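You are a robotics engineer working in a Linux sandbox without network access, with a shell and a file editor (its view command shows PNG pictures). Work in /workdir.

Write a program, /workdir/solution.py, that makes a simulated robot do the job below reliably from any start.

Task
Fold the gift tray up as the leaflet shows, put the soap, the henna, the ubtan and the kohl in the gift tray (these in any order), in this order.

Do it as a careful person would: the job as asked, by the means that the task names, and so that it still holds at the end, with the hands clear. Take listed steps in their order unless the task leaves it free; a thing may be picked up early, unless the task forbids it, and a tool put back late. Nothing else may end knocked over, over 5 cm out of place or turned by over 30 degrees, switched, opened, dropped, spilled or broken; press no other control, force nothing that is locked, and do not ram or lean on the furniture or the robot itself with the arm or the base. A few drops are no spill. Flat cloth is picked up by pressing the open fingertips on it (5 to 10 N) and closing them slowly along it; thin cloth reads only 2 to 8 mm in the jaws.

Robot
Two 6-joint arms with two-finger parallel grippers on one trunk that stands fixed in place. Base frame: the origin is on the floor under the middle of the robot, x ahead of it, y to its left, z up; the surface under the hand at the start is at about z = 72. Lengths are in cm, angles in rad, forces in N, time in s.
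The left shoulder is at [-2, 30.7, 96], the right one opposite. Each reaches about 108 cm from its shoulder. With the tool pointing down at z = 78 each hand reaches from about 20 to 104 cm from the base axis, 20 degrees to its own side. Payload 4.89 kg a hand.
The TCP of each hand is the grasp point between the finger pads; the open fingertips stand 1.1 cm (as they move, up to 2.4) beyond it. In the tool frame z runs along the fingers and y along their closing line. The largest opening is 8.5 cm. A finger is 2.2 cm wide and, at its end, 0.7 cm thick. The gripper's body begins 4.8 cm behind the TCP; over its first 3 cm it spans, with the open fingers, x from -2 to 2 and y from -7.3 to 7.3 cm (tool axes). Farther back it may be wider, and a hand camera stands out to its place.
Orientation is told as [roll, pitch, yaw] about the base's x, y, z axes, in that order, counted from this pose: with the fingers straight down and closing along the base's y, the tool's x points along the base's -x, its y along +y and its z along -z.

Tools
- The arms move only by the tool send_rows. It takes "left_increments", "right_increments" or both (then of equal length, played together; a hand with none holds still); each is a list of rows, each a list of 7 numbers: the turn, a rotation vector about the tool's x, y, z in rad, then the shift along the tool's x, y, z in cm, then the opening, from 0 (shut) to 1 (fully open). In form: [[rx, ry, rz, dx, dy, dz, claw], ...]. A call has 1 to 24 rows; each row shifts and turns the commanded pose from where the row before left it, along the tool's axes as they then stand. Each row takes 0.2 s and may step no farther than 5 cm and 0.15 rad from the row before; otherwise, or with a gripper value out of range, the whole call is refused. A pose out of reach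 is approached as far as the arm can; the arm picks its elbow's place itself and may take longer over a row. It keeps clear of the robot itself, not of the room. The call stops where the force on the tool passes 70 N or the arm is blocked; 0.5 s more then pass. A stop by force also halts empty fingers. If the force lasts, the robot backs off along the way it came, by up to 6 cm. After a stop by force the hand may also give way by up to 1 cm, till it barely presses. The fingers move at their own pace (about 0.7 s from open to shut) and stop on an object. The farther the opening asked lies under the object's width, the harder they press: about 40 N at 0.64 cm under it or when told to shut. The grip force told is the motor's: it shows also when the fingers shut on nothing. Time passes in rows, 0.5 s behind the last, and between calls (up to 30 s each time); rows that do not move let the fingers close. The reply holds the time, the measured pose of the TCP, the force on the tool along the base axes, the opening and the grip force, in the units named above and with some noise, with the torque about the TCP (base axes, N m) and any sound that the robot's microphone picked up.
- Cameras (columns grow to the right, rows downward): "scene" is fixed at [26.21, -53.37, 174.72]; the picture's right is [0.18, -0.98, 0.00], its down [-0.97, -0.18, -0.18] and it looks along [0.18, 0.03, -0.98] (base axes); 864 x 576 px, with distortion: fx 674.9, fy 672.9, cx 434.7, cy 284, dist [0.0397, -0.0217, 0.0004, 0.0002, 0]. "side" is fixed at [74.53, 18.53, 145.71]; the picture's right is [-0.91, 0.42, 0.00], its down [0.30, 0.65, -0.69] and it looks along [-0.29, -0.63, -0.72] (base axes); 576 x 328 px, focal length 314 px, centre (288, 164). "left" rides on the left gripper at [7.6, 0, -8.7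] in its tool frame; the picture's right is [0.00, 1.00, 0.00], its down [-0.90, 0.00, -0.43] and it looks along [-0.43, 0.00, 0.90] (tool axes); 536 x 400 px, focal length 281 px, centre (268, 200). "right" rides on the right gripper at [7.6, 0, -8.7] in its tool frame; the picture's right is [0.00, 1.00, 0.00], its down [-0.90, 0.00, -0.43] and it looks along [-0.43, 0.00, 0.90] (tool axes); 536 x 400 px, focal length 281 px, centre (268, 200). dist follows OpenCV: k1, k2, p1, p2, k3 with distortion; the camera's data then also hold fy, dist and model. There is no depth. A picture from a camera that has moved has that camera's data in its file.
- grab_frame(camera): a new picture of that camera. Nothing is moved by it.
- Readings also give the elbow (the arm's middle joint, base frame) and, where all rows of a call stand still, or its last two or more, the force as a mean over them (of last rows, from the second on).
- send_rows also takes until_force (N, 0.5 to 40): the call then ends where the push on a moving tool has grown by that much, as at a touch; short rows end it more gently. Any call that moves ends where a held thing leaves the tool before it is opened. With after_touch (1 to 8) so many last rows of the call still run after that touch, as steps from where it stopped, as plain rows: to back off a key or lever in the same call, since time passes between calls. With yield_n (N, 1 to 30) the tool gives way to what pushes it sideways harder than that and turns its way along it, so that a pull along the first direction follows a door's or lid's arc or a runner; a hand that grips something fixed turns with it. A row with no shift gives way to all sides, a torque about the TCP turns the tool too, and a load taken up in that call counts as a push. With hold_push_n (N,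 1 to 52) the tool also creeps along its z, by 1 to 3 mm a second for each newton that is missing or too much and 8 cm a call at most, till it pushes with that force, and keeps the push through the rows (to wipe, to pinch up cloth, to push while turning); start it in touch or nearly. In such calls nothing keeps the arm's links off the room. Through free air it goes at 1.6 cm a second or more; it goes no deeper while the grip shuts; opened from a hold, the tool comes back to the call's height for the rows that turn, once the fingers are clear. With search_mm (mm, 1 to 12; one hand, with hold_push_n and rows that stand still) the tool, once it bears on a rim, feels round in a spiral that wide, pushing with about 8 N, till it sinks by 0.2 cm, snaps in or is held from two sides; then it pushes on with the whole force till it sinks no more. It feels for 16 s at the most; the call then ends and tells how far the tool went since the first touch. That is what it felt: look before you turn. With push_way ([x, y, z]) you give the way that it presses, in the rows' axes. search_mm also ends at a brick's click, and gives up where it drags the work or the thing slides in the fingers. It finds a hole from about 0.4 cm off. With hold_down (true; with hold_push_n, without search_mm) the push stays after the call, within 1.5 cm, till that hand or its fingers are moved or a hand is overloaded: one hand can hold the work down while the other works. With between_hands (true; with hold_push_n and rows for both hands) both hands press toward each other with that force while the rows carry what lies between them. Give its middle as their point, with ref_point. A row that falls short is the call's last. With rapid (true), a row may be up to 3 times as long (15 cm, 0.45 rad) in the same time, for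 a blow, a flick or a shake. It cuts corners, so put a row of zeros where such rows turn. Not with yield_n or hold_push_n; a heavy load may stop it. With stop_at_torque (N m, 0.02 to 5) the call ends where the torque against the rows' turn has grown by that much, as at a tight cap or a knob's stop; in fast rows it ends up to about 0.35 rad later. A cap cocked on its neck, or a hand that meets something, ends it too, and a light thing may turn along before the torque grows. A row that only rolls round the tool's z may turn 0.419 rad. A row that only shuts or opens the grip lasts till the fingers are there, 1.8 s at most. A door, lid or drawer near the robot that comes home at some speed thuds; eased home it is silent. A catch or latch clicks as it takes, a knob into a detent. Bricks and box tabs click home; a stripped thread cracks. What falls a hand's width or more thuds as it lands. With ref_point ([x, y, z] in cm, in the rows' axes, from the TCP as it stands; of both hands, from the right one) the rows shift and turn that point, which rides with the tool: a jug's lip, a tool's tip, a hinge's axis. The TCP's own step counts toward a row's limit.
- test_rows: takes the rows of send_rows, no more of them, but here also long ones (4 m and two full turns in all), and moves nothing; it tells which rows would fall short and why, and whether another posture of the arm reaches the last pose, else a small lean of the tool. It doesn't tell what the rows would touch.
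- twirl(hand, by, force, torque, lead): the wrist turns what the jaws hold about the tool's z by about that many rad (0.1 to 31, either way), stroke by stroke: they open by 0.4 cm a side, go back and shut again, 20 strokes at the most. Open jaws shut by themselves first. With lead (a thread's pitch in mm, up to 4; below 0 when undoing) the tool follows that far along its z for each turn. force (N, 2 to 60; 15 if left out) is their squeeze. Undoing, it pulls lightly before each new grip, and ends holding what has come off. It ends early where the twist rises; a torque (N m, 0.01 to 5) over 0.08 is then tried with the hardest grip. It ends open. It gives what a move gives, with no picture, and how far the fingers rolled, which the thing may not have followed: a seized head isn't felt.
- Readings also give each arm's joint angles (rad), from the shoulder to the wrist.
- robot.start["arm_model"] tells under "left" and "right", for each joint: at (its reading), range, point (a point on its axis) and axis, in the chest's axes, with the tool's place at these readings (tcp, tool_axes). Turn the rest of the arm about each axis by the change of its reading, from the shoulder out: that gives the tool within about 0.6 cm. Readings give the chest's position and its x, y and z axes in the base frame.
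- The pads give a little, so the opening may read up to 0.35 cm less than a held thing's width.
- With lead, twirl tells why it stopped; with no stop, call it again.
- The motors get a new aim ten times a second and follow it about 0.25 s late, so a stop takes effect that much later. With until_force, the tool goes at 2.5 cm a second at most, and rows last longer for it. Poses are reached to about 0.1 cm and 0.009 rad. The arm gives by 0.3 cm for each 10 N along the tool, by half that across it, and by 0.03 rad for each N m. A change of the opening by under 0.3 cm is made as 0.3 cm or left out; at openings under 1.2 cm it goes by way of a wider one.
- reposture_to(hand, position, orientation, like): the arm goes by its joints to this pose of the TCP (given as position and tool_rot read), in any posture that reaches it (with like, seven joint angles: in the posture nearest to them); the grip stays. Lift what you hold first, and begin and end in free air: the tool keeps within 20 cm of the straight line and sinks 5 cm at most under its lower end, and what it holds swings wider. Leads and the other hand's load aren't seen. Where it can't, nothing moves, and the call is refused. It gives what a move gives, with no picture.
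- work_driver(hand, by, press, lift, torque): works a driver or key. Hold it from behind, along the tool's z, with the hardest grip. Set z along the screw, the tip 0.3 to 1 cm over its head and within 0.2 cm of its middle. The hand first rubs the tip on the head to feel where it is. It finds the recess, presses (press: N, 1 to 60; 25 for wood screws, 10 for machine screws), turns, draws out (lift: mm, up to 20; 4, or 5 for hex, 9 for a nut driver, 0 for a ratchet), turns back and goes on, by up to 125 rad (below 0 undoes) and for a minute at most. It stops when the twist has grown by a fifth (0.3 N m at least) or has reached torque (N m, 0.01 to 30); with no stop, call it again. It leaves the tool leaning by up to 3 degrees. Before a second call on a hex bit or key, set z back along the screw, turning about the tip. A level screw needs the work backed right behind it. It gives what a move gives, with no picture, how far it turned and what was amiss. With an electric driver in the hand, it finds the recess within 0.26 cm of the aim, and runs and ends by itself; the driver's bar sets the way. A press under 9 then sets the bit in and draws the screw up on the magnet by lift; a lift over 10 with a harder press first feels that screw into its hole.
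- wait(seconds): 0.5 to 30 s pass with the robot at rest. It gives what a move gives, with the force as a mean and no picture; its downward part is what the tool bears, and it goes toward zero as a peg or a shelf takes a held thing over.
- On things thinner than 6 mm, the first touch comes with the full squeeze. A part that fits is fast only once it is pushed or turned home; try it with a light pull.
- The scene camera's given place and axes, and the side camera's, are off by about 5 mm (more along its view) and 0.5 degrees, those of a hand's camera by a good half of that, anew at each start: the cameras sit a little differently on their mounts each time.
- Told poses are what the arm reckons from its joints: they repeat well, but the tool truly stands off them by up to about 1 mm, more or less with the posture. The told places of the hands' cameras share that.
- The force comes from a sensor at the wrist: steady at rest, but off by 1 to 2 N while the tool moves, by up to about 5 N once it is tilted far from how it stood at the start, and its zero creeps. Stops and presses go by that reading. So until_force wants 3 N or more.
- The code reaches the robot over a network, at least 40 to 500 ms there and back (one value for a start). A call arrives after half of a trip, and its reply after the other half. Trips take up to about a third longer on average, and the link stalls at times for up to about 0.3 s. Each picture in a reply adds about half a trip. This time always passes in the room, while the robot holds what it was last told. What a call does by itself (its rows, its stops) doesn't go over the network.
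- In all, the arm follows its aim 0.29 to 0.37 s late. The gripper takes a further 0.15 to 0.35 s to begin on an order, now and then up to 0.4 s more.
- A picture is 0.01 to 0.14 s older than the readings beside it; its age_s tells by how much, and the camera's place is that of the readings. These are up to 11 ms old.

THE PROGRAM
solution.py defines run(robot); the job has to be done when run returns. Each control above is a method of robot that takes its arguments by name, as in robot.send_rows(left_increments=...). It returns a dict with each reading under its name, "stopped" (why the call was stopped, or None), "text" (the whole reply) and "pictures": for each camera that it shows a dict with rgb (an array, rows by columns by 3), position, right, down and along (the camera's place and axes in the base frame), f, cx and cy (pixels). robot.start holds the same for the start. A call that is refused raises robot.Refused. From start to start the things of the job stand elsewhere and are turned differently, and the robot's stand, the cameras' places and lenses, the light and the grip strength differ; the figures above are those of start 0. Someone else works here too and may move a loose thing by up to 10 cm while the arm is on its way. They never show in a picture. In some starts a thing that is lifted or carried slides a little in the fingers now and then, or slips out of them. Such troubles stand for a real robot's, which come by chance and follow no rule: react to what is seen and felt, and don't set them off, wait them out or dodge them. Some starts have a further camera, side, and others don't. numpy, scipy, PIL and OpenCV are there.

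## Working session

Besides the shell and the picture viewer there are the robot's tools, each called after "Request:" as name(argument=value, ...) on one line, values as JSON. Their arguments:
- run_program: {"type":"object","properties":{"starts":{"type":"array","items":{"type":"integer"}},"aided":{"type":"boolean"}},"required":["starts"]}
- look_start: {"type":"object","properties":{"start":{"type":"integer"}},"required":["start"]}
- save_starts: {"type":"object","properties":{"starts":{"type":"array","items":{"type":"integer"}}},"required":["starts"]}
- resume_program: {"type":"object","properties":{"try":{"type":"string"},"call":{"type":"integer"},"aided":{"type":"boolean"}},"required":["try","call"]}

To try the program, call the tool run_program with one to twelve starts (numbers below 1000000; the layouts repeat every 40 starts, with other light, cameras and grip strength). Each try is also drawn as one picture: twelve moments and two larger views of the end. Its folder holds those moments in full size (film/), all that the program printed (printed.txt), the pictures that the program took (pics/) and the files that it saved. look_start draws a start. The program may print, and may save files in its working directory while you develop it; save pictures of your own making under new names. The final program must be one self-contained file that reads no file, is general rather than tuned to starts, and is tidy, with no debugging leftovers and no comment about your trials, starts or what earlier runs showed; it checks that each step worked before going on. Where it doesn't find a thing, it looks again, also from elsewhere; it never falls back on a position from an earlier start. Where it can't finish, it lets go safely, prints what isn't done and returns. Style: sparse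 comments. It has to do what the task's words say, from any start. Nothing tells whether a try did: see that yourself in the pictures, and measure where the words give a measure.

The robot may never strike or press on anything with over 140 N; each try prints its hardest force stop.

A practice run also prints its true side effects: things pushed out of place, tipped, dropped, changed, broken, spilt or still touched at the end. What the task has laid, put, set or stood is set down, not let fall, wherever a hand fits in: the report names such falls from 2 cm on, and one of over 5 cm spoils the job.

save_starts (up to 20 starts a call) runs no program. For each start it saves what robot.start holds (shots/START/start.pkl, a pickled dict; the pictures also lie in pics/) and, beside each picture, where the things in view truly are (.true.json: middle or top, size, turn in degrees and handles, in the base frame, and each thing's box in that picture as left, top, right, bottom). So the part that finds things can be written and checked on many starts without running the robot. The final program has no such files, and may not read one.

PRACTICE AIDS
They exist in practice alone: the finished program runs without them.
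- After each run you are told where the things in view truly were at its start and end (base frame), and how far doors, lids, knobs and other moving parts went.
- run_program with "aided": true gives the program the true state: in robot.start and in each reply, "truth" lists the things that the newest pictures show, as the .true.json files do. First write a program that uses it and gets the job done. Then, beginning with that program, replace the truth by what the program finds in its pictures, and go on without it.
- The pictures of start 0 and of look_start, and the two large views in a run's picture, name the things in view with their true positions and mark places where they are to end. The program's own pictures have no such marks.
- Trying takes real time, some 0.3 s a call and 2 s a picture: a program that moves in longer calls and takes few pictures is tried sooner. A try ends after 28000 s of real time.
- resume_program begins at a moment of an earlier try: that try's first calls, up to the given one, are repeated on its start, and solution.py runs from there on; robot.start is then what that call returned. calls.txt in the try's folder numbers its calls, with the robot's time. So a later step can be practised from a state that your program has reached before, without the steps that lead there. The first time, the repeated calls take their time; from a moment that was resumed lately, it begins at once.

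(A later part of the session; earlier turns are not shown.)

```bash
cd /workdir && cat src/3_room.py src/4_arms.py
```

```text
PACKING = 'pack', 'right'


class Room:
    """Where everything is, and how much space that leaves."""

    def __init__(self):
        self.table = self.leaflet = self.tray = None
        self.folds = flat_folds()
        self.loose_crease = None
        self.goods, self.packed = {}, {}

    def tray_solids(self):
        return [to_base(self.tray, panel) for panel in tray_shape(self.folds)]

    def follow(self, views, tray):
        """The tray's spot and how well it fits; a crease that was let go halfway is judged anew."""
        for _ in range(3 if self.loose_crease else 1):
            if self.loose_crease:
                self.folds[self.loose_crease] = fold_state(views, tray, self.folds, self.loose_crease)
            tray, share = follow_tray(views, tray, self.folds, self.table, self.leaflet)
        return tray, share

    def table_margin(self, points):
        return -box_gap(to_local(self.table, points), np.divide(TABLE_SIZE, 2)).max()

    def gaps(self, points):
        """Distances from the leaflet, the room's walls and the robot's trunk."""
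        x, y, z = to_local(self.leaflet, points).T
        face = np.max([0.465 * z - 0.885 * (y + 9.6), 0.18 * z + 0.98 * (y - 9.6), z - 27], 0)
        flank = np.abs(x) - LEAFLET_WIDTH / 2
        leaflet = np.where((face > 0) & (flank > 0), np.hypot(face, flank), np.maximum(face, flank))
        walls = (np.divide(TABLE_SIZE, 2) - to_local(self.table, points)[:, :2]).min(1)
        trunk = box_gap(points - (2.25, 0, 77.7), (14.25, 55.5, 2)) - 0.7
        return np.min([leaflet, walls, trunk], 0)

    def clearance(self, hand, pose, others=None):
        """The arm's least gap to the room, itself and other balls; below 0 if out of reach."""
        q = joints_for(hand, pose)
        if q is None:
            return -9.0
        links = arm_at(hand, q)[2]
        gripper = balls_of(hand_links(pose))
        balls = np.vstack([balls_of(links[2:]), gripper])
        gap = min((self.gaps(balls[:, :3]) - balls[:, 3]).min(),
                  ball_gap(gripper, balls_of(links[:4])))
        return gap if others is None else min(gap, ball_gap(body_of(hand, pose, q), others))

    def comfort(self, poses, wanted=0.0):
        """0 where one of the poses is barely possible, 1 where all have room to spare."""
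        ease = 1.0
        for hand, pose in poses:
            q = joints_for(hand, pose)
            ease = -1 if q is None else min(ease, (q[2] - 0.3) / 0.5, (2.78 - q[2]) / 0.25)
            if ease < wanted:
                return ease
        for hand, pose in poses:
            ease = min(ease, self.clearance(hand, pose) / 3)
            if ease < wanted:
                break
        return ease

    def station_comfort(self, spot, stage, wanted=0.0):
        poses, touches = stage_poses(spot, *stage)
        floor = prism(rectangle(2 * END_X, 2 * WALL_Y), 0, 0)
        ease = min(self.table_margin(to_base(spot, [*floor, *touches])) - 0.4,
                   self.gaps(to_base(spot, self.tray_rim)).min() / 1.5)
        if ease >= wanted:
            ease = min(ease, self.comfort(poses, wanted))
        if ease >= wanted and stage != PACKING:
            bodies = [np.vstack([body_of(*each) for each in poses if each[0] == hand]) for hand in SIDE]
            ease = min(ease, (ball_gap(*bodies) - 0.5) / 2.5)
        return ease

    def best_station(self, stages):
        """The spot for the tray and the stage that give most comfort for least rearranging."""
        def effort(spot):
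            return 0.1 + np.hypot(*(spot - self.tray)[:2]) / 200 + abs(spot[2] - self.tray[2]) / 150

        for stage in stages:
            ease = self.station_comfort(self.tray, stage)
            if ease > 0.5:
                return self.tray, stage, ease
        grid = product(range(-36, 37, 4), np.arange(-21, 6, 1.0), range(-40, 61, 10))
        spots = [moved(self.table, *place) for place in grid]
        best, choice = -0.5, None
        for cost, spot in [(0, self.tray)] + sorted(((effort(s), s) for s in spots),
                                                    key=lambda pair: pair[0]):
            if 0.9 - cost <= best:
                break
            for stage in stages:
                wanted = max(best + cost + 0.01, 0.25)
                ease = self.station_comfort(spot, stage, wanted)
                route = ease >= wanted and self.route(spot)
                if route:
                    names = self.in_the_way(route, stage)
                    score = min(ease, 0.9) - cost - 0.1 * len(names)
                    if score > best and all(self.clearing_hands(name, route, stage) for name in names):
                        best, choice = score, (spot, stage, ease)
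        if choice is None:
            raise Unfinished('there is no place where both hands can work on the tray')
        return choice

    def route(self, goal):
        """Spots along which the tray slides to the goal without meeting the room."""
        least = min(1, self.gaps(to_base(self.tray, self.tray_rim)).min()) - 0.2
        front = vec(*turn(Z, self.table[2])[:2] @ -Y, 0)
        for drop, (shift, spin) in product((0, 3, 6), ((0.5, 0.5), (0.1, 0.9), (0.9, 0.1))):
            via = self.tray + (goal - self.tray) * (shift, shift, spin) + drop * front
            spots = [self.tray]
            for end in (via, goal):
                length, angle = np.hypot(*(end - spots[-1])[:2]), abs(end[2] - spots[-1][2])
                count = 2 * int(max(length / 4, angle / 6)) + 2
                leg = np.linspace(spots[-1], end, count + 1)[1:]
                # Two fingertips turn the tray only while it slides, so a tight turn zigzags.
                leg[::2] += front * max(0.45 * angle - length, 0) / count
                spots += list(leg)
            if all(self.gaps(to_base(spot, self.tray_rim)).min() > least
                   and self.table_margin(centre(spot)) > 6 for spot in spots):
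                return spots
        return []

    def work_gaps(self, points, route, stage):
        """Distances of table points from the sliding tray and from the fingers at work."""
        gaps = []
        for panel in tray_shape(self.folds):
            low, high = panel.min(0), panel.max(0)
            gaps += [box_gap(to_local(spot, points) - (low + high) / 2, (high - low)[:2] / 2)
                     for spot in route]
        for _, pose in stage_poses(route[-1], *stage)[0]:
            gaps += [np.hypot(*(points[:, :2] - ball[:2]).T) - ball[3]
                     for ball in balls_of(hand_links(pose)) if ball[2] - ball[3] < TABLE_Z + 3]
        return np.min(gaps, 0)

    def in_the_way(self, route, stage):
        return [name for name, spot in self.goods.items()
                if self.work_gaps(to_base(spot, rim_of(good_shape(name))), route, stage).min() < 1.5]

    def free_places(self, name, hand, route, stage, near):
        """Spots where a hand can leave a thing clear of the work to come, best first."""
        places = vec(*[moved(self.table, x, y) for x in range(-56, 53, 3) for y in range(-24, 22, 3)])
        gaps = self.work_gaps(places * (1, 1, 0), route, stage)
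        places, gaps = places[gaps > 7], gaps[gaps > 7]
        merit = 3 * np.minimum(gaps, 25) - np.hypot(*(places - near)[:, :2].T)
        rim = rim_of(good_shape(name))
        for wanted, place, yaw in product((0.6, 0.35), places[np.argsort(-merit)], (-90, -45, -135)):
            spot = place + (0, 0, yaw)
            if (self.comfort([(hand, grip_pose(spot, z, OPEN)) for z in (0, 11)], wanted) >= wanted
                    and self.goods_gap(to_base(spot, rim), name) > 3.5):
                yield spot

    def clearing_hands(self, name, route, stage):
        """The hands that can take a thing out of the way and have places to spare for it."""
        spot = self.goods[name]
        hands = {hand for _, hand, _ in self.grips(name, spot)} or SIDE
        return [hand for hand in hands
                if list(islice(self.free_places(name, hand, route, stage, spot), 30, 31))]

    @property
    def tray_rim(self):
        return tray_rim(tuple(self.folds.items()))

    def goods_gap(self, points, but):
        """Level distance of points from the tray and from all goods but one."""
        gaps = [np.linalg.norm(points[:, None, :2] - to_base(self.tray, self.tray_rim)[:, :2], axis=2).min(),
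                box_gap(to_local(self.tray, points), (END_X, WALL_Y)).min()]
        gaps += [good_gap(name, spot, points).min() for name, spot in self.goods.items() if name != but]
        return min(gaps)

    def grips(self, name, spot):
        """Ways to take a thing from above, best first: comfort, hand and the gripped spot."""
        found = []
        tray = np.c_[to_base(self.tray, self.tray_rim), np.zeros(len(self.tray_rim))]
        others = [np.c_[to_base(place, rim), np.zeros(len(rim))] for other, place in self.goods.items()
                  if other != name for rim in [rim_of(good_shape(other))]]
        others = np.vstack([tray[tray[:, 2] > TABLE_Z + 1], *others, (0, 0, 0, 0)])
        for hand, yaw in product(SIDE, range(0, 360, 30 if name in JARS else 180)):
            held = spot + (0, 0, yaw)
            pose = grip_pose(held, 0, GOODS[name][1] + 2)
            ease = min(self.comfort([(hand, pose), (hand, raised(pose, 10))]),
                       ball_gap(balls_of(hand_links(pose)), others) / 2 + 0.4)
            if ease > 0.15:
                found.append((ease - abs(joints_for(hand, pose)[5]) / 20, hand, held))
        return sorted(found, key=lambda grip: -grip[0])

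    def packing_gaps(self, name, places, yaw):
        """The room left for a thing, the fingers and the knuckles at places in the tray."""
        width = GOODS[name][1]
        parts = (good_shape(name), [prism(rectangle(2.2, width + 2.6), 0, 0)],
                 [prism(rectangle(3.6, width + 6.6), 0, 0)])
        thing, fingers, knuckles = (places[:, None] + rim_of(part, 0.5) @ turn(Z, yaw).T for part in parts)
        gaps = [-box_gap(points, np.divide(INSIDE, 2)) for points in (thing, knuckles)]
        gaps += [good_gap(*other, points) for other in self.packed.items() for points in (thing, fingers)]
        return np.hstack(gaps).min(1)

    def place_for(self, name):
        """A thing's own place in the tray or, where that is taken, the nearest free one."""
        own = vec(*PLACES[name])
        if self.packing_gaps(name, own[None], own[2])[0] > -0.1:
            return own
        places = vec(*product(np.arange(-8, 8.1, 0.2), np.arange(-4.4, 4.5, 0.2), own[2:]))
        choices = []
        for spin in range(-90, 90, 5):
            merit = (np.minimum(self.packing_gaps(name, places, own[2] + spin), 0.2)
                     - np.linalg.norm(places - own, axis=1) / 15 - abs(spin) / 150)
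            choices.append((merit.max(), *places[merit.argmax(), :2], own[2] + spin))
        return vec(*max(choices)[1:])


def ball_gap(first, second):
    return (cdist(first[:, :3], second[:, :3]) - first[:, 3:] - second[:, 3]).min()


def rim_of(solids, pitch=1.5):
    """Points along the edges of prisms."""
    return np.vstack([np.linspace(a, b, int(np.linalg.norm(b - a) / pitch) + 1, endpoint=False)
                      for solid in solids for face in np.split(solid, 2)
                      for a, b in zip(face, np.roll(face, 1, 0))])


@lru_cache
def tray_rim(folds):
    return rim_of(tray_shape(dict(folds)))


def grip_pose(spot, height, opening):
    return tip_pose(spot, (0, 0, GRIP_HEIGHT + height), 0, opening)


def look_pose(spot, hand, opening=0):
    return tip_pose(spot, (10 * SIDE[hand], -1, 20), -90, opening)


def inspect_pose(spot, opening):
    return tip_pose(spot, (0, 2.5, 19), -90, opening)


def hold_pose(spot, hand, y, height):
    """The holding hand turns its narrow side to the wall that stands or swings in next to it."""
    x, lean, camera = (4.5, 25, -90) if y else (4, 14, outward(hand))
    return tip_pose(spot, (SIDE[hand] * x, y, height), camera, lean=(SIDE[hand] * lean, 0))


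def outward(hand):
    """The bearing that puts a hand's camera over its own end of the tray."""
    return 90 * SIDE[hand] - 90


def ear_pose(spot, sx, sy, angle, height=2.5):
    """Shut fingers behind an ear at that angle, leaning so that their tips touch first."""
    c, s = cos_sin(angle)
    behind = 1.1 * abs(c) + 0.75 * abs(s) + CARD / 2
    point = sx * (EAR_X + 4.5 * c + behind * s), sy * (WALL_Y - 4.5 * s + behind * c), height
    return tip_pose(spot, point, lean=(sx * 11 * s, sy * 7 * c))


class End:
    """Poses at a hand's own end of the tray, by their distance out from its crease and height."""

    def __init__(self, tray, hand, crease):
        self.tray, self.hand, self.crease = tray, hand, crease

    def point(self, out, height):
        return self.crease + (SIDE[self.hand] * out, 0, height)

    def side(self, out, height):
        """Shut fingers whose inward side is there."""
        return tip_pose(self.tray, self.point(out + 1.1, height), outward(self.hand))

    def raising(self, angle, radii):
        radius = np.interp(angle, (0, 30, 60, 90), radii)
        c, s = cos_sin(angle)
        return self.side(radius * c + CARD / 2 * s, radius * s + CARD / 2 * (1 - c))

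    def rolling(self, angle):
        (c, s), (half_c, half_s) = cos_sin(angle), cos_sin(angle / 2)
        return self.side(CARD / 2 * c - STRIP * half_s - 3.5 * s,
                         OUTER + STRIP * half_c + 3.5 * c + CARD / 2 * (1 + s))

    def jaws(self, out, height, opening, lean=0):
        """Jaws astride the end, with the tip of the outer pad there."""
        c, s = cos_sin(lean)
        point = self.point(out - opening / 2 * c, height + opening / 2 * s)
        return tip_pose(self.tray, point, -90, opening, (SIDE[self.hand] * lean, 0))


def stage_poses(spot, kind, hand):
    """The outermost poses of a stage, and the tray points where it touches the table."""
    k = SIDE[hand]
    if kind == 'pack':
        poses = [tip_pose(spot, (x, 0, z), -90, 5) for x in (-6, 6) for z in (1, 12)]
        return list(product(SIDE, [*poses, inspect_pose(spot, OPEN)])), []
    if kind == 'walls':
        touches, holds = [(3.5 * k, sy * 14.2, 0) for sy in (-1, 1)], (-1.8, 1.8)
        poses = [tip_pose(spot, (5 * k, sy * 14.8, 0)) for sy in (-1, 1)]
        poses += [tip_pose(spot, (3.5 * k, sy * 9.7, 0), outward(hand), OPEN, (0, sy * 3))
                  for sy in (-1, 1)]
    else:
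        touches, holds = [(25.5 * k, 0, 0)], (0,)
        poses = [ear_pose(spot, k, sy, angle) for sy in (-1, 1) for angle in (-45, 30, 150)]
        poses += [tip_pose(spot, (20.7 * k, 0, 0), -90, OPEN),
                  tip_pose(spot, (26 * k, 0, 2), outward(hand)),
                  tip_pose(spot, (8.5 * k, 0, 2), outward(hand))]
    if kind == 'mend':
        poses += [tip_pose(spot, (x * k, 0, 6), -90, 6.3, (22 * k, 0)) for x in (8.5, 20.5)]
    poses += [raised(pose, 10) for pose in poses] + [look_pose(spot, hand)]
    return ([(hand, pose) for pose in poses]
            + [(OTHER[hand], hold_pose(spot, OTHER[hand], y, 0)) for y in holds]), touches


class Stopped(Exception):
    """A move met something, or the hand lost what it held."""


class Arms:
    """Moves one hand at a time and takes the pictures."""

    REST = {'left': vec(48, 38, -90), 'right': vec(38, -72, -135)}

    def __init__(self, robot, room):
        self.robot, self.room, self.reading = robot, room, robot.start
        self.aim = {hand: self.pose(hand) for hand in SIDE}
        self.mount_errors = {hand: [] for hand in SIDE}
        self.load = dict.fromkeys(SIDE)
        self.holder = self.brace = None
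        self.clicked = False

    def pose(self, hand):
        axes = Rotation.from_euler('xyz', self.reading[hand + '_tool_rot']).as_matrix() @ DOWN
        opening = np.clip(self.reading[hand + '_opening'], 0, OPEN)
        return vec(*self.reading[hand + '_position']), axes, opening

    def tip(self, hand):
        position, axes, opening = self.pose(hand)
        return position + axes[:, 2] * tip_length(opening)

    def force(self, hand):
        return vec(*self.reading[hand + '_wrist_force'])

    def joints(self, hand):
        return np.delete(self.reading[hand + '_joint angles'], 2)

    def links(self, hand):
        return arm_at(hand, self.joints(hand))[2] + hand_links(self.pose(hand))

    def view(self, camera):
        picture = self.robot.grab_frame(camera=camera)['pictures'][camera]
        links = self.links('left') + self.links('right')
        if camera not in SIDE:
            return View(picture, links, weight=0.3)
        view, errors = View(picture, links), self.mount_errors[camera]
        if len(errors) < 5 and self.pose(camera)[2] > OPEN - 0.06:
            errors.append(mount_error(view, self.pose(camera)))
        view.mount(np.median(errors or [np.zeros(6)], 0))
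        if self.load[camera]:
            length, width, height = GOODS[self.load[camera]]
            held = prism(rectangle(length + 1.5, width + 0.5), -height, 1)
            view.clear &= ~view.paint([self.tip(camera) + held @ self.pose(camera)[1].T])
        return view

    def note(self, reading):
        self.reading = reading
        self.clicked |= 'click' in reading['text']
        if reading['stopped']:
            for hand in SIDE:
                self.aim_here(hand)

    def wait(self, seconds):
        self.note(self.robot.wait(seconds=seconds))

    def aim_here(self, hand):
        self.aim[hand] = (*self.pose(hand)[:2], self.aim[hand][2])

    def rows(self, hand, poses, step):
        """Rows through the poses, each with the aim it leaves; rounding is carried on."""
        position, axes, opening = self.aim[hand]
        for goal in poses:
            start = position, axes, opening
            swing = Rotation.from_matrix(axes.T @ goal[1]).as_rotvec()
            count = int(max(np.linalg.norm(goal[0] - position) / step,
                            np.linalg.norm(swing) / 0.14)) + 1
            for share in np.arange(1, count + 1) / count:
                shift = ((start[0] + (goal[0] - start[0]) * share - position) @ axes).round(2)
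                spin = Rotation.from_matrix(axes.T @ start[1]) * Rotation.from_rotvec(swing * share)
                spin = spin.as_rotvec().round(3)
                opening = start[2] + (goal[2] - start[2]) * share
                position = position + axes @ shift
                axes = axes @ Rotation.from_rotvec(spin).as_matrix()
                row = vec(*spin, *shift, np.clip(opening / OPEN, 0, 1)).tolist()
                yield row, (position, axes, opening)

    def feel(self, hand, poses, step=4.5, **options):
        """Goes through the poses and tells whether something stopped the hand."""
        plan, jolts = list(self.rows(hand, poses, step)), 0
        while plan:
            rows, aims = zip(*plan)
            if self.holder == OTHER[hand] and self.force(self.holder)[2] < 25:
                self.bear_down(self.holder, self.brace)
            try:
                reading = self.robot.send_rows(**{hand + '_increments': list(rows[:24])}, **options)
            except self.robot.Refused as refusal:
                raise Stopped(str(refusal)) from refusal
            stop = re.search(r'row (\d+) \((\w+) hand', reading['stopped'] or '')
            done = int(stop[1]) if stop else 24
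            self.aim[hand], plan = aims[:max(done, 1)][-1], plan[done:]
            self.note(reading)
            if not reading['stopped']:
                continue
            # The move goes on where card only slid off the fingers or the other hand was jolted.
            if stop and stop[2] == self.holder != hand and jolts < 2:
                jolts += 1
                done = np.argmin([np.linalg.norm(aim[0] - self.aim[hand][0]) for aim in aims[:done + 1]])
            elif self.load[hand] or not stop or 'left the tool' not in reading['stopped']:
                return True
            plan = list(self.rows(hand, aims[done:] or aims[-1:], step))
        return False

    def move(self, hand, poses, step=4.5, **options):
        if self.feel(hand, poses, step, **options):
            raise Stopped(self.reading['stopped'])

    def lift(self, hand, height):
        self.move(hand, [raised(self.aim[hand], height)])

    def bear_down(self, hand, brace):
        """Presses down until the hand is next moved, with that level force on it."""
        self.holder, self.brace = hand, brace
        press = dict(hold_push_n=46, hold_down=True, push_way=(-self.aim[hand][1][2]).tolist())
        self.move(hand, [self.aim[hand]] * 6, **press)
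        self.aim_here(hand)
        for _ in range(2):
            position, axes, opening = self.aim[hand]
            position = position + (self.force(hand) * (1, 1, 0) - brace) / STIFFNESS
            self.move(hand, [(position, axes, opening)] * 3, **press)

    def let_go(self):
        hand, self.holder = self.holder, None
        if hand:
            self.lift(hand, 10)
            self.aim_here(hand)

    def set_opening(self, hand, opening):
        self.move(hand, [(*self.aim[hand][:2], opening)])

    def carries(self, hand):
        """Whether the fingers still press on what they took."""
        name = self.load[hand]
        if name and (self.reading[hand + '_finger_force'] < 5 or self.pose(hand)[2] < 1):
            self.load[hand] = None
        return bool(self.load[hand])

    def release(self, hand):
        name, self.load[hand] = self.load[hand], None
        self.set_opening(hand, GOODS[name][1] + 0.6)

    def free_path(self, hand, goal):
        """The shortest of a few ways that has room to spare, else the widest of them."""
        start, other = self.aim[hand], OTHER[hand]
        others = body_of(other, self.pose(other), self.joints(other))

        def gap(poses):
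            return min((self.room.clearance(hand, pose, others) for pose in poses), default=-9)

        detours = [[]] + [[at_height(start, a), at_height(goal, b)]
                          for a, b in ((18, 18), (26, 26), (34, 34), (0, 22), (22, 0))]
        for a, b in detours[1:4]:
            detours += [[a, drawn_in(hand, a), drawn_in(hand, b), b],
                        [a, self.rest_pose(hand, goal[2]), b]]
        paths = [joint_path(hand, [start, *detour, goal]) for detour in detours]
        for path in paths:
            if gap(path) > max(min(4 if self.load[hand] else 2.5, gap([start, goal])) - 0.5, 0.5):
                return path
        path = max(paths, key=gap)
        if gap(path) < min(gap([start]) - 0.3, 0.2):
            raise Stopped('there is no free way')
        return path

    def travel(self, hand, goal):
        """Goes through free air and takes the place where the hand settles as its new aim."""
        if all(np.allclose(*pair, 0, near) for *pair, near in zip(goal, self.aim[hand], (0.3, 0.01, 0.05))):
            return
        path = self.free_path(hand, goal)
        self.move(hand, path + path[-1:] * 2, 4.9)
        self.aim[hand] = self.pose(hand)[0], *self.aim[hand][1:]
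        if np.linalg.norm(self.pose(hand)[0] - goal[0]) > 1.5:
            self.aim_here(hand)
            raise Stopped('the arm fell short')

    def rest_pose(self, hand, opening):
        return tip_pose(self.REST[hand], (0, 0, 32), -90, opening)

    def rest(self, hand):
        self.travel(hand, self.rest_pose(hand, self.aim[hand][2]))


def at_height(pose, height):
    return raised(pose, max(0, TABLE_Z + height - pose[0][2]))


def drawn_in(hand, pose):
    out = (pose[0] - SHOULDER[hand]) * (1, 1, 0)
    return pose[0] + out * (50 / np.linalg.norm(out) - 1), *pose[1:]


def joint_path(hand, poses):
    """Poses in between, even in the joints and in height; none if one is out of reach."""
    path, angles = [], [joints_for(hand, pose) for pose in poses]
    if any(q is None for q in angles):
        return path
    for a, b, qa, qb in zip(poses, poses[1:], angles, angles[1:]):
        count = int(max(np.linalg.norm(b[0] - a[0]) / 3.8, np.abs(qb - qa).max() / 0.13)) + 1
        for share in np.arange(1, count + 1) / count:
            position, axes, _ = arm_at(hand, qa + (qb - qa) * share)
            position[2] = a[0][2] + (b[0][2] - a[0][2]) * share
            path.append((position, axes, a[2] + (b[2] - a[2]) * share))
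    return path
```

```bash
cd /workdir && cat src/5_bench.py
```

```text
class Bench:
    """Looks at the table and moves the tray and the goods about on it."""

    def __init__(self, robot):
        self.room = Room()
        self.arms = Arms(robot, self.room)
        self.fixed_cameras = [name for name in robot.start['pictures'] if name not in SIDE]
        self.table_views = []
        self.stage = None
        self.turn_gain = 1.4

    def overview(self, x):
        """A picture from a hand high over that part of the table, where one gets there."""
        for hand, y in product(('left', 'right') if x < -25 else ('right', 'left'), (-12, -4, -20)):
            pose = tip_pose(self.room.table, (x, y, 32), -90, OPEN)
            if self.room.comfort([(hand, pose)]) > 0.3:
                self.arms.rest(OTHER[hand])
                self.arms.travel(hand, pose)
                return [self.arms.view(hand)]
        return []

    def survey(self):
        """Finds the table, the tray, the leaflet and the goods that lie on the table."""
        room, arms = self.room, self.arms
        if room.table is None:
            views = self.table_views = [arms.view(name) for name in (*self.fixed_cameras, *SIDE)]
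            room.table = find_table(views)
            room.tray = find_blank(views, room.table)
            room.leaflet = find_leaflet(views, room.table, room.tray_solids())
        for x in (to_local(room.table, centre(room.tray))[0], -30, 30):
            views = self.overview(x) + [arms.view(name) for name in self.fixed_cameras]
            if len(self.table_views) < 10:
                self.table_views += views
                room.table = find_table(self.table_views)
            flat = room.folds == flat_folds() and not room.loose_crease
            tray, share = room.follow(views, find_blank(views, room.table) if flat else room.tray)
            if share > 0.7:
                break
        else:
            raise Unfinished('the gift tray was not found')
        room.tray = tray
        room.leaflet = find_leaflet(views, room.table, room.tray_solids())
        for view in reversed(views):
            self.note_goods(view)

    def note_goods(self, view):
        """Updates the goods from a picture, forgets those that are gone, and names the seen."""
        room = self.room
        known = room.tray_solids() + [to_base(room.leaflet, leaflet_shape()[0])]
        for name, spot in list(room.goods.items()):
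            place = view.paint(good_shape(name), spot)
            if place.sum() > 150 and (view.table & view.clear)[place].mean() > 0.9:
                del room.goods[name]
        found = find_goods(view, room.table, known)
        room.goods.update(found)
        return list(found)

    def seek(self, names):
        """Looks from place to place until these goods are found."""
        for place in (*self.fixed_cameras, -40, 35, 0, -20, 20, 50, -55):
            if all(name in self.room.goods for name in names):
                break
            fixed = place in self.fixed_cameras
            for view in [self.arms.view(place)] if fixed else self.overview(place):
                self.note_goods(view)

    def track(self, view):
        """Updates the tray from a picture and tells how far it has moved."""
        room = self.room
        tray, share = room.follow([view], room.tray)
        if share < 0.6:
            raise Stopped('the tray is not where it was')
        room.tray, change = tray, tray - room.tray
        return np.linalg.norm(change * (1, 1, 0.2))

    def tray_moved(self, view):
        room = self.room
        tray, share = room.follow([view], room.tray)
        return share < 0.6 or np.linalg.norm((tray - room.tray) * (1, 1, 0.1)) > 0.8

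    def look(self, hand):
        self.arms.travel(hand, look_pose(self.room.tray, hand, OPEN if self.room.loose_crease else 0))
        return self.arms.view(hand)

    def inspect(self, hand):
        """Looks down on the folded tray, for its place and for what lies in it."""
        arms, room = self.arms, self.room
        arms.rest(OTHER[hand])
        for _ in range(3):
            arms.travel(hand, inspect_pose(room.tray, arms.aim[hand][2] if arms.load[hand] else OPEN))
            view = arms.view(hand)
            if self.track(view) < 1:
                break
        if not arms.load[hand]:
            room.packed = find_packed(view, room.tray)

    def holds(self, hand, y):
        wanted = hold_pose(self.room.tray, hand, y, CARD)[0]
        return (self.arms.holder == hand and self.arms.force(hand)[2] > 35
                and np.linalg.norm(self.arms.pose(hand)[0] - wanted) < 1.3)

    def hold(self, hand, y):
        arms, tray = self.arms, self.room.tray
        arms.let_go()
        arms.travel(hand, hold_pose(tray, hand, y, 10))
        arms.move(hand, [hold_pose(tray, hand, y, 1)], until_force=15)
        # Bracing toward the wall that is next keeps the tray from giving way to the other hand.
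        arms.bear_down(hand, 8 * np.sign(y) * turn(Z, tray[2]) @ Y)

    def back_off(self):
        """Takes both hands straight up from whatever they were at."""
        arms, self.stage = self.arms, None
        for hand in SIDE:
            if hand != arms.holder:
                opening = arms.pose(hand)[2]
                if not arms.load[hand] and 0.15 < opening < 3:
                    arms.feel(hand, [(*arms.aim[hand][:2], 3.6)])
                arms.feel(hand, [at_height(arms.aim[hand], 17)], 1.5)
        arms.let_go()
        for hand in SIDE:
            if arms.carries(hand):
                self.put_by(hand, [self.room.tray], PACKING)

    def leave(self):
        """Sets down whatever is still held and takes the hands clear."""
        arms = self.arms
        with suppress(Stopped, Unfinished):
            self.back_off()
        for hand in SIDE:
            with suppress(Stopped):
                if arms.carries(hand):
                    drop = TABLE_Z - arms.tip(hand)[2]
                    arms.feel(hand, [raised(arms.aim[hand], drop)], 0.4, until_force=5)
                    arms.release(hand)
                arms.move(hand, [at_height(arms.aim[hand], 17)], 1.5)

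    def take_station(self, stages):
        """Brings the tray to where one of the stages can be done, with the goods out of the way."""
        room = self.room
        self.arms.let_go()
        self.survey()
        goal, stage, ease = room.best_station(stages)
        for _ in range(16):
            there = room.station_comfort(room.tray, stage) > 0.6 * ease
            route = [room.tray] if there else room.route(goal)
            names = route and room.in_the_way(route, stage)
            hands = names and room.clearing_hands(names[0], route, stage)
            if not route or names and not hands:
                goal, stage, ease = room.best_station(stages)
            elif names:
                self.put_by(self.pick(names[0], hands), route, stage)
            elif there:
                self.stage = stage
                return
            else:
                self.slide_tray(route)
        raise Stopped('the tray did not come to its place')

    def slide_tray(self, route):
        """Presses open fingertips on the tray's floor and takes it part of the way."""
        arms, room = self.arms, self.room
        start = room.tray
        leg = [spot for spot in route[:10] if abs(spot[2] - start[2]) < 13]

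        def press(spot, x, height):
            # The fingertips slip as they turn the tray, so they turn farther than it should.
            lead = (self.turn_gain - 1) * (spot[2] - start[2])
            return tip_pose(spot, (x, 0, height), lead - 90, OPEN)

        def reach(hand, x):
            eases = [room.comfort([(hand, press(spot, x, z)) for z in (0, 16)]) for spot in leg]
            return np.clip(np.minimum.accumulate(eases), 0, 0.5)

        hand, x = max(product(SIDE, (0, -2, 2)), key=lambda way: np.sqrt(reach(*way)).sum())
        leg = leg[:max((reach(hand, x) > 0.1).sum(), 1)]
        arms.rest(OTHER[hand])
        arms.travel(hand, press(start, x, 16))
        if self.track(arms.view(hand)) > 1.5:
            return
        arms.move(hand, [press(start, x, 1)], until_force=12)
        arms.move(hand, [press(start, x, -0.15)], 0.3)
        arms.move(hand, [press(spot, x, -0.15) for spot in leg], 1.2)
        arms.lift(hand, 16)
        room.tray = leg[-1]
        view = arms.view(hand)
        self.track(view)
        self.note_goods(view)
        if abs(leg[-1][2] - start[2]) > 3:
            share = (room.tray[2] - start[2]) / (leg[-1][2] - start[2])
            self.turn_gain = np.clip(self.turn_gain / max(share, 0.5), 1, 3)

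    def pick(self, name, hands=SIDE):
        """Takes a thing from the table and tells with which hand."""
        arms, room = self.arms, self.room
        width = GOODS[name][1]
        for _ in range(6):
            self.seek([name])
            if name not in room.goods:
                raise Stopped(f'the {name} was not found')
            grips = [grip for grip in room.grips(name, room.goods[name]) if grip[1] in hands]
            if not grips:
                self.draw_out(name)
                continue
            _, hand, spot = grips[0]
            arms.rest(OTHER[hand])
            arms.travel(hand, grip_pose(spot, 11, OPEN))
            for height in (4, 0):
                if name not in self.note_goods(arms.view(hand)):
                    room.goods.pop(name, None)
                    break
                change = room.goods[name] - spot
                change[2] = 0 if name in JARS else wrap(change[2], 180)
                if np.linalg.norm(change * (1, 1, 0.1)) > 1.2:
                    break
                spot = spot + change
                if height:
                    arms.move(hand, [grip_pose(spot, height, OPEN)], 1.5)
                    continue
                arms.move(hand, [grip_pose(spot, 4, width + 2)] * 3)
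                arms.move(hand, [grip_pose(spot, 0.2, width + 2)], 0.4, until_force=6)
                arms.set_opening(hand, width - 0.35)
                if arms.reading[hand + '_finger_force'] > 5:
                    arms.load[hand] = name
                    del room.goods[name]
                    arms.move(hand, [raised(arms.aim[hand], CARRY_HEIGHT)], 2)
                    return hand
                arms.set_opening(hand, width + 2)
                arms.lift(hand, 11)
            arms.move(hand, [at_height(arms.aim[hand], 12.5)])
        raise Stopped(f'the {name} could not be gripped')

    def set_down(self, hand, over, spot, floor, leeway=1.5):
        """Lowers the held thing until it stands and lets go; comes back up if it is stopped too high."""
        arms = self.arms
        grip = arms.aim[hand][2]
        way = [grip_pose(over, 6, grip), grip_pose(spot, 4, grip), grip_pose(spot, floor + 1, grip)]
        if not arms.feel(hand, way, 0.4, until_force=5):
            arms.feel(hand, [grip_pose(spot, floor - 0.35, grip)], 0.15, until_force=5)
        if not arms.carries(hand):
            raise Stopped('the thing slipped out of the fingers')
        down = arms.tip(hand)[2] - TABLE_Z - GRIP_HEIGHT - floor < leeway
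        if down:
            arms.release(hand)
        arms.move(hand, [at_height(arms.aim[hand], 11)], 1.2)
        return down

    def put_by(self, hand, route, stage):
        """Sets the held thing on a free part of the table, clear of the work to come."""
        arms, room, name = self.arms, self.room, self.arms.load[hand]
        for spot in room.free_places(name, hand, route, stage, arms.tip(hand)):
            arms.travel(hand, grip_pose(spot, CARRY_HEIGHT, arms.aim[hand][2]))
            self.note_goods(arms.view(hand))
            if (room.goods_gap(to_base(spot, rim_of(good_shape(name))), name) > 2.5
                    and self.set_down(hand, spot, spot, 0)):
                room.goods[name] = spot
                return
        raise Unfinished(f'there is no free place for the {name}')

    def draw_out(self, name):
        """Draws a thing that no hand can grip to a better place, with a fingertip on its top."""
        arms, room = self.arms, self.room
        start, top = room.goods[name], GOODS[name][2]
        rim = rim_of(good_shape(name))
        least = min(1.5, room.goods_gap(to_base(start, rim), name), room.gaps(to_base(start, rim)).min())

        def free(spot):
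            points = to_base(spot, rim)
            return (min(room.goods_gap(points, name), room.gaps(points).min()) > least - 0.3
                    and room.table_margin(centre(spot)) > 4)

        for length, tilt in product((6, 10, 14, 18, 22, 26), (0, 20, 35, 50)):
            for hand, bearing in product(SIDE, range(0, 360, 15)):
                way = vec(*cos_sin(bearing), 0) * length
                first, last = (tip_pose(vec(*spot[:2], bearing), (0, 0, top + 1.1 * cos_sin(tilt)[1]),
                                        -90, 0, (tilt, 0)) for spot in (start, start + way))
                poses = [(hand, raised(pose, z)) for pose in (first, last) for z in (0, 8)]
                if (room.comfort(poses, 0.3) >= 0.3
                        and all(free(spot) for spot in np.linspace(start, start + way, 12))
                        and any(grip[0] > 0.6 for grip in room.grips(name, start + way))):
                    arms.rest(OTHER[hand])
                    arms.travel(hand, raised(first, 8))
                    self.note_goods(arms.view(hand))
                    if np.hypot(*(room.goods.get(name, start + 9) - start)[:2]) > 0.6:
                        return
                    arms.move(hand, [raised(first, 1)], until_force=6)
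                    arms.feel(hand, [raised(first, -1.2)], 0.15, until_force=3)
                    position, axes, _ = raised(arms.aim[hand], -0.1)
                    arms.move(hand, [(position, axes, 0), (position + way, axes, 0)], 0.8)
                    arms.lift(hand, 8)
                    room.goods[name] = start + way
                    self.note_goods(arms.view(hand))
                    return
        raise Unfinished(f'the {name} is out of reach')
```

```bash
cd /workdir && cat src/6_job.py; ls dev; cat dev/ed.py dev/log.sh
```

```text
class Job:
    """The leaflet's steps and the packing, each checked and repeated where it failed."""

    def __init__(self, robot):
        self.bench = Bench(robot)
        self.arms, self.room = self.bench.arms, self.bench.room
        self.creases, self.overfold = {}, {}
        self.blocked = dict.fromkeys(GOODS, 0)

    def attempt(self, what, step, *arguments):
        for _ in range(6):
            try:
                if step(*arguments):
                    return
            except Stopped:
                with suppress(Stopped):
                    self.bench.back_off()
        raise Unfinished(what)

    def look_round(self):
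        self.bench.survey()
        self.bench.seek(GOODS)
        return True

    def fold(self):
        self.attempt('the table could not be looked over', self.look_round)
        for sy in (-1, 1):
            self.attempt('a long wall does not stand', self.raise_wall, sy)
        hands = self.bench.stage[1], OTHER[self.bench.stage[1]]
        for hand, sy in product(hands, (-1, 1)):
            self.attempt('an ear is not turned in', self.turn_ear, hand, sy)
        for hand in reversed(hands):
            self.attempt('an end wall is not locked', self.close_end, hand)

    def prepare(self, stages, y):
        """Gets the tray to a station and held down there; tells which hand is free to fold."""
        bench = self.bench
        for _ in range(4):
            if bench.stage not in stages or self.room.station_comfort(self.room.tray, bench.stage) < 0.05:
                bench.take_station(stages)
                self.arms.rest(OTHER[bench.stage[1]])
                bench.track(bench.look(bench.stage[1]))
                continue
            hand = bench.stage[1]
            if bench.holds(OTHER[hand], y):
                return hand
            bench.hold(OTHER[hand], y)
            bench.track(bench.look(hand))
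        raise Stopped('the tray could not be held down')

    def measure(self, hand, crease):
        """Looks how far a wall or an ear stays folded."""
        room, wall = self.room, (0, crease[1])
        room.loose_crease = None
        view = self.bench.look(hand)
        for _ in range(2):
            room.folds[wall] = (crease_angle(view, room.tray, room.folds, wall)
                                or fold_state([view], room.tray, room.folds, wall))
            if crease != wall:
                room.folds[crease] = crease_angle(view, room.tray, room.folds, crease)
            self.bench.track(view)
        # Card keeps only a share of a fold, so one that fell short is bent farther next time.
        rest, last = room.folds[crease], self.overfold[crease]
        if rest > 50:
            self.overfold[crease] = min(last * 86 / rest, last + 20, 172)
        return rest

    def prise(self, hand, key, crease, camera, angle):
        """Lifts a flat panel by its cut edge with the inner face of one open finger.

        Notes where the crease truly lies, and tells whether the edge stayed on the finger.
        """
        arms, tray, out = self.arms, self.room.tray, vec(*key, 0)
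        # The long flap of an end bows at its inner creases and so grows shorter.
        length, bow = (WALL, 0) if key[1] else (OUTER + STRIP + INNER, 0.45)
        way = turn(Z, tray[2]) @ out

        def pad(u, z):
            point = crease + out * (u - 4.265) + Z * (z + 0.24)
            return tip_pose(tray, point, camera, OPEN, 2.8 * out[:2])

        def arc(a, radius):
            c, s = cos_sin(a)
            return pad(radius * c + CARD / 2 * s, radius * s + CARD / 2 * (1 - c))

        arms.travel(hand, pad(length + 0.9, 10))
        arms.move(hand, [pad(length + 0.9, 0.8)], until_force=12)
        touched = arms.feel(hand, [pad(length + 0.9, -0.6)], 0.2, until_force=3)
        level = arms.pose(hand)[0][2] - pad(0, 0)[0][2]
        if not touched or abs(level) > 0.4:
            raise Stopped('the finger did not come down on the table')
        crease = crease + Z * level
        radius = length - 0.3
        for _ in range(5):
            arms.move(hand, [pad(radius, -0.15)], 0.25)
            push = arms.force(hand) @ way
            if push > 10.5:
                break
            radius -= min(0.45, (12.5 - push) / STIFFNESS)
        else:
            raise Stopped('the finger did not meet the edge')
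        error = radius + (arms.pose(hand)[0] - arms.aim[hand][0]) @ way + 0.12 - length
        crease, radius = crease + out * error, radius - error
        self.creases.setdefault(key, crease)
        arms.move(hand, [arc(t * angle, radius - t * bow) for t in np.linspace(0, 1, 24) ** 1.5])
        held = np.linalg.norm(arms.force(hand)) > 2.5
        arms.wait(3)
        arms.move(hand, [arc(t * angle, radius - t * bow * 0.67) for t in (0.8, 0.6, 0.45)]
                  + [arc(0.45 * angle, length + 1.2)], 0.7)
        arms.move(hand, [at_height(arms.aim[hand], 9)], 2)
        if not held:
            self.bench.track(self.bench.look(hand))
        return held

    def raise_wall(self, sy):
        hand = self.prepare([('walls', hand) for hand in SIDE], -1.8 * sy)
        arms, tray, k = self.arms, self.room.tray, SIDE[hand]
        crease, rest = vec(3.5 * k, sy * WALL_Y, 0), self.room.folds[0, sy]
        self.room.loose_crease = 0, sy

        def side(u, z):
            return tip_pose(tray, crease + (1.5 * k, sy * (u + 1.1), z))

        def arc(a):
            radius = np.interp(a, (0, 45, 90), (5.7, 5.5, 4.9))
            c, s = cos_sin(a)
            return side(radius * c + CARD / 2 * s, radius * s + CARD / 2 * (1 - c) - 0.1)

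        if rest < 25 and not self.prise(hand, (0, sy), crease, outward(hand), 33):
            return False
        crease, over = self.creases.get((0, sy), crease), self.overfold.setdefault((0, sy), 146)
        arms.travel(hand, side(7, 5 if rest < 25 else 10))
        arms.move(hand, [side(7, 0.3)], until_force=12)
        arms.move(hand, [arc(a) for a in np.linspace(2, over, 23)])
        arms.wait(8)
        arms.move(hand, [arc(a) for a in np.linspace(over, 70, 8)] + [side(2.5, 5), side(2.5, 12)])
        return self.measure(hand, (0, sy)) > 79

    def turn_ear(self, hand, sy):
        self.prepare([('end', hand)], 0)
        arms, tray, sx = self.arms, self.room.tray, SIDE[hand]
        over = self.overfold.setdefault((sx, sy), 148)
        arms.travel(hand, ear_pose(tray, sx, sy, -45, 10))
        arms.move(hand, [ear_pose(tray, sx, sy, -45)], until_force=12)
        arms.move(hand, [ear_pose(tray, sx, sy, a) for a in np.linspace(-35, over, 20)],
                  until_force=15)
        arms.wait(7)
        arms.move(hand, [ear_pose(tray, sx, sy, a) for a in np.linspace(over, 70, 7)]
                  + [ear_pose(tray, sx, sy, 70, 12)])
        return self.measure(hand, (sx, sy)) > 72

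    def close_end(self, hand):
        arms, room, key = self.arms, self.room, (SIDE[hand], 0)
        self.prepare([('end', hand), ('mend', hand)], 0)
        before, crease = room.folds[key], vec(*key, 0) * END_X
        outer, bend = before[0], sum(before[1:])
        if bend > 35:
            self.prepare([('mend', hand)], 0)
        room.loose_crease, arms.clicked = key, False
        if bend <= 35 and outer + bend / 2 < 20 and not self.prise(hand, key, crease, -90, 25):
            return False
        end = End(room.tray, hand, self.creases.get(key, crease))
        (self.catch_end if bend > 35 else self.roll_end)(hand, end)
        # The jaws rise as they close, which lifts the tabs over the floor.
        pinch = ((0.3, 5.5, 5), (0.2, 4.5, 4.4), (0.2, 3.2, 3.8), (0.2, 2, 3.3), (0.2, 2.2, 2.6),
                 (0.2, 2.45, 2), (0.2, 2.7, 1.4), (0.15, 3.1, 0.8), (-0.2, 3.1, 0))
        arms.move(hand, [end.jaws(*stop) for stop in pinch for _ in range(5)])
        if 0.7 < arms.pose(hand)[2] < 1.15:
            self.lock_tabs(hand, end.jaws)
        arms.move(hand, [(*arms.aim[hand][:2], 3.6)] * 4 + [end.jaws(1.5, 11, 3.6)], 2)
        self.bench.track(self.bench.look(hand))
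        # An end that stands but has not clicked is pressed home once more.
        if room.folds[key] != LOCKED or not (arms.clicked or before == LOCKED):
            return False
        room.loose_crease = None
        room.folds.update({(key[0], -1): 90, (key[0], 1): 90, (0, -1): 88, (0, 1): 88})
        return True

    def roll_end(self, hand, end):
        """Raises a straight end flap, rolls it over the ears and gets the jaws astride it."""
        arms = self.arms
        arms.travel(hand, end.side(14.1, 14))
        arms.move(hand, [end.side(14.1, 0.3)], until_force=12)
        arms.move(hand, [end.raising(a, (12.6, 12, 11.2, 10.6)) for a in np.linspace(1, 90, 21)])
        arms.move(hand, [end.rolling(a) for a in np.linspace(0, 90, 14)])
        arms.move(hand, [end.jaws(opening / 2 - 2.87, 7.08, opening) for opening in (0, 2, 4)]
                  + [end.jaws(0.9, 7.08, 5.4)] * 4 + [end.jaws(0.9, 6, 5.4)] * 4)

    def catch_end(self, hand, end):
        """Gets the jaws astride an end that was rolled before and has sprung back."""
        arms, radii = self.arms, (5.7, 5.6, 5.3, 4.9)
        arms.travel(hand, end.side(13, 14))
        arms.move(hand, [end.side(13, 0.5), end.side(6.7, 0.5)], until_force=20)
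        arms.move(hand, [end.raising(a, radii) for a in np.linspace(5, 90, 16)])
        arms.wait(6)
        arms.move(hand, [end.side(4, 4), end.side(9, 4), end.side(9, 15)], 1.5)
        arms.travel(hand, end.jaws(12.3, 13, 6.3, 22))
        # The inner fingertip rides over the inner wall, while the lower outer one lifts the outer wall.
        way = ((12.3, 6.2, 6.3), (6.8, 6.2, 6.3), (5.8, 5.9, 6.3), (5.2, 5.3, 6.3), (4.8, 4.5, 6.3),
               (3.6, 4.6, 5.8), (2, 4.8, 5.4), (0.4, 5, 5.4))
        arms.move(hand, [end.jaws(*way[0], 22)], until_force=12)
        arms.move(hand, [end.jaws(*stop, 22) for stop in way]
                  + [end.jaws(0.4, 5.7 - lean / 30, 5.3, lean) for lean in (18, 14, 10, 6, 3)], 0.6)

    def lock_tabs(self, hand, jaws):
        """Pushing down in the pinch starts the tabs in their slots; a press on top seats them."""
        arms = self.arms
        for z in np.arange(1.6, -0.5, -0.4):
            if arms.force(hand)[2] < 48:
                arms.move(hand, [jaws(-0.3, z, 0)], 0.15)
            if z < 1:
                arms.wait(3)
            if arms.clicked:
                break
        arms.move(hand, [(*arms.pose(hand)[:2], 0)], 0.3)
        arms.move(hand, [(*arms.aim[hand][:2], 3.6)] * 5 + [jaws(1.5, 10, 3.6)], 2)
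        arms.move(hand, [jaws(-0.6, 10, 0)] * 5 + [jaws(-0.6, 7.3, 0)])
        for z in np.arange(6, 4.3, -0.2):
            arms.move(hand, [jaws(-0.6, z, 0)], 0.2)
            if arms.force(hand)[2] > (24 if arms.clicked else 48):
                break
        arms.move(hand, [jaws(-0.6, 10, 0)], 2)

    def pack(self):
        for name in 2 * list(PLACES):
            try:
                self.attempt(f'the {name} did not go into the tray', self.put_in, name)
            except Unfinished as reason:
                print('Trouble:', reason)

    def put_in(self, name):
        bench, arms, room = self.bench, self.arms, self.room
        if bench.stage != PACKING:
            bench.take_station([PACKING])
            bench.inspect(PACKING[1])
        if name in room.packed:
            return True
        hand = bench.pick(name)
        grip = arms.aim[hand][2]
        place = max((room.place_for(name) + (0, 0, flip) for flip in (0, 180)), key=lambda place:
                    room.comfort([(hand, grip_pose(moved(room.tray, *place), 0, grip))]))
        # It passes the rim nearer to the middle.
        over = place * (0.8, 0.8, 1)
        arms.travel(hand, grip_pose(moved(room.tray, *over), CARRY_HEIGHT, grip))
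        if bench.tray_moved(arms.view(hand)):
            bench.inspect(hand)
            arms.travel(hand, grip_pose(moved(room.tray, *over), CARRY_HEIGHT, grip))
        # A thing that finds no way down to the floor in the end rests on the others.
        leeway = 1.5 if self.blocked[name] < 3 else 4
        if not bench.set_down(hand, moved(room.tray, *over), moved(room.tray, *place), CARD, leeway):
            self.blocked[name] += 1
            raise Stopped('something is in the way')
        bench.inspect(hand)
        return name in room.packed

    def undone(self):
        folded = all(self.room.folds[sx, 0] == LOCKED for sx in (-1, 1))
        return (([] if folded else ['folding the gift tray'])
                + [f'putting the {name} in the tray' for name in GOODS if name not in self.room.packed])


def run(robot):
    job = Job(robot)
    try:
        job.fold()
        job.pack()
    except Unfinished as reason:
        print('Trouble:', reason)
    job.bench.leave()
    print('Not done: ' + ', '.join(job.undone()) if job.undone() else 'The tray is folded and packed.')
a1.py
build.sh
c1.py
c2.py
c3.py
c4.py
crops.py
e1.py
e10.py
e11.py
e12.py
e13.py
e2.py
e3.py
e4.py
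e5.py
e6.py
e7.py
e8.py
e9.py
ed.py
f1.py
f2.py
inj.py
k1.py
k2.py
k3.py
k4.py
k5.py
k6.py
k7.py
last.sh
layouts.pkl
lib.py
log.sh
mk.sh
mont.py
mv.sh
p1.py
p2.py
p3.py
pack.py
sim.py
sim2.py
t1.py
t2.py
t3.py
t4.py
t5.py
tail.py
tops.py
v1.py
v2.py
v3.py
vis.py
x1.py
x2.py
x3.py
xl.py
def sub(p,*pairs):
    p='/workdir/'+p; s=open(p).read()
    for a,b in pairs:
        if isinstance(a,tuple): a=s[s.index(a[0]):s.index(a[1],s.index(a[0])) if a[1] else None]
        assert s.count(a)==1,(p,a,s.count(a))
        s=s.replace(a,b)
    open(p,'w').write(s)
#!/bin/bash
# log.sh N [grep pattern] : logs of the last N runs
cd /workdir; for d in $(ls -d runs/* | tail -${1:-1}); do echo "== $d"; grep -E "${2:-.}" $d/log.txt | sed 's/  */ /g; s/\[ /[/g; s/ \]/]/g; s/np.float64//g' | cut -c1-330; done
```

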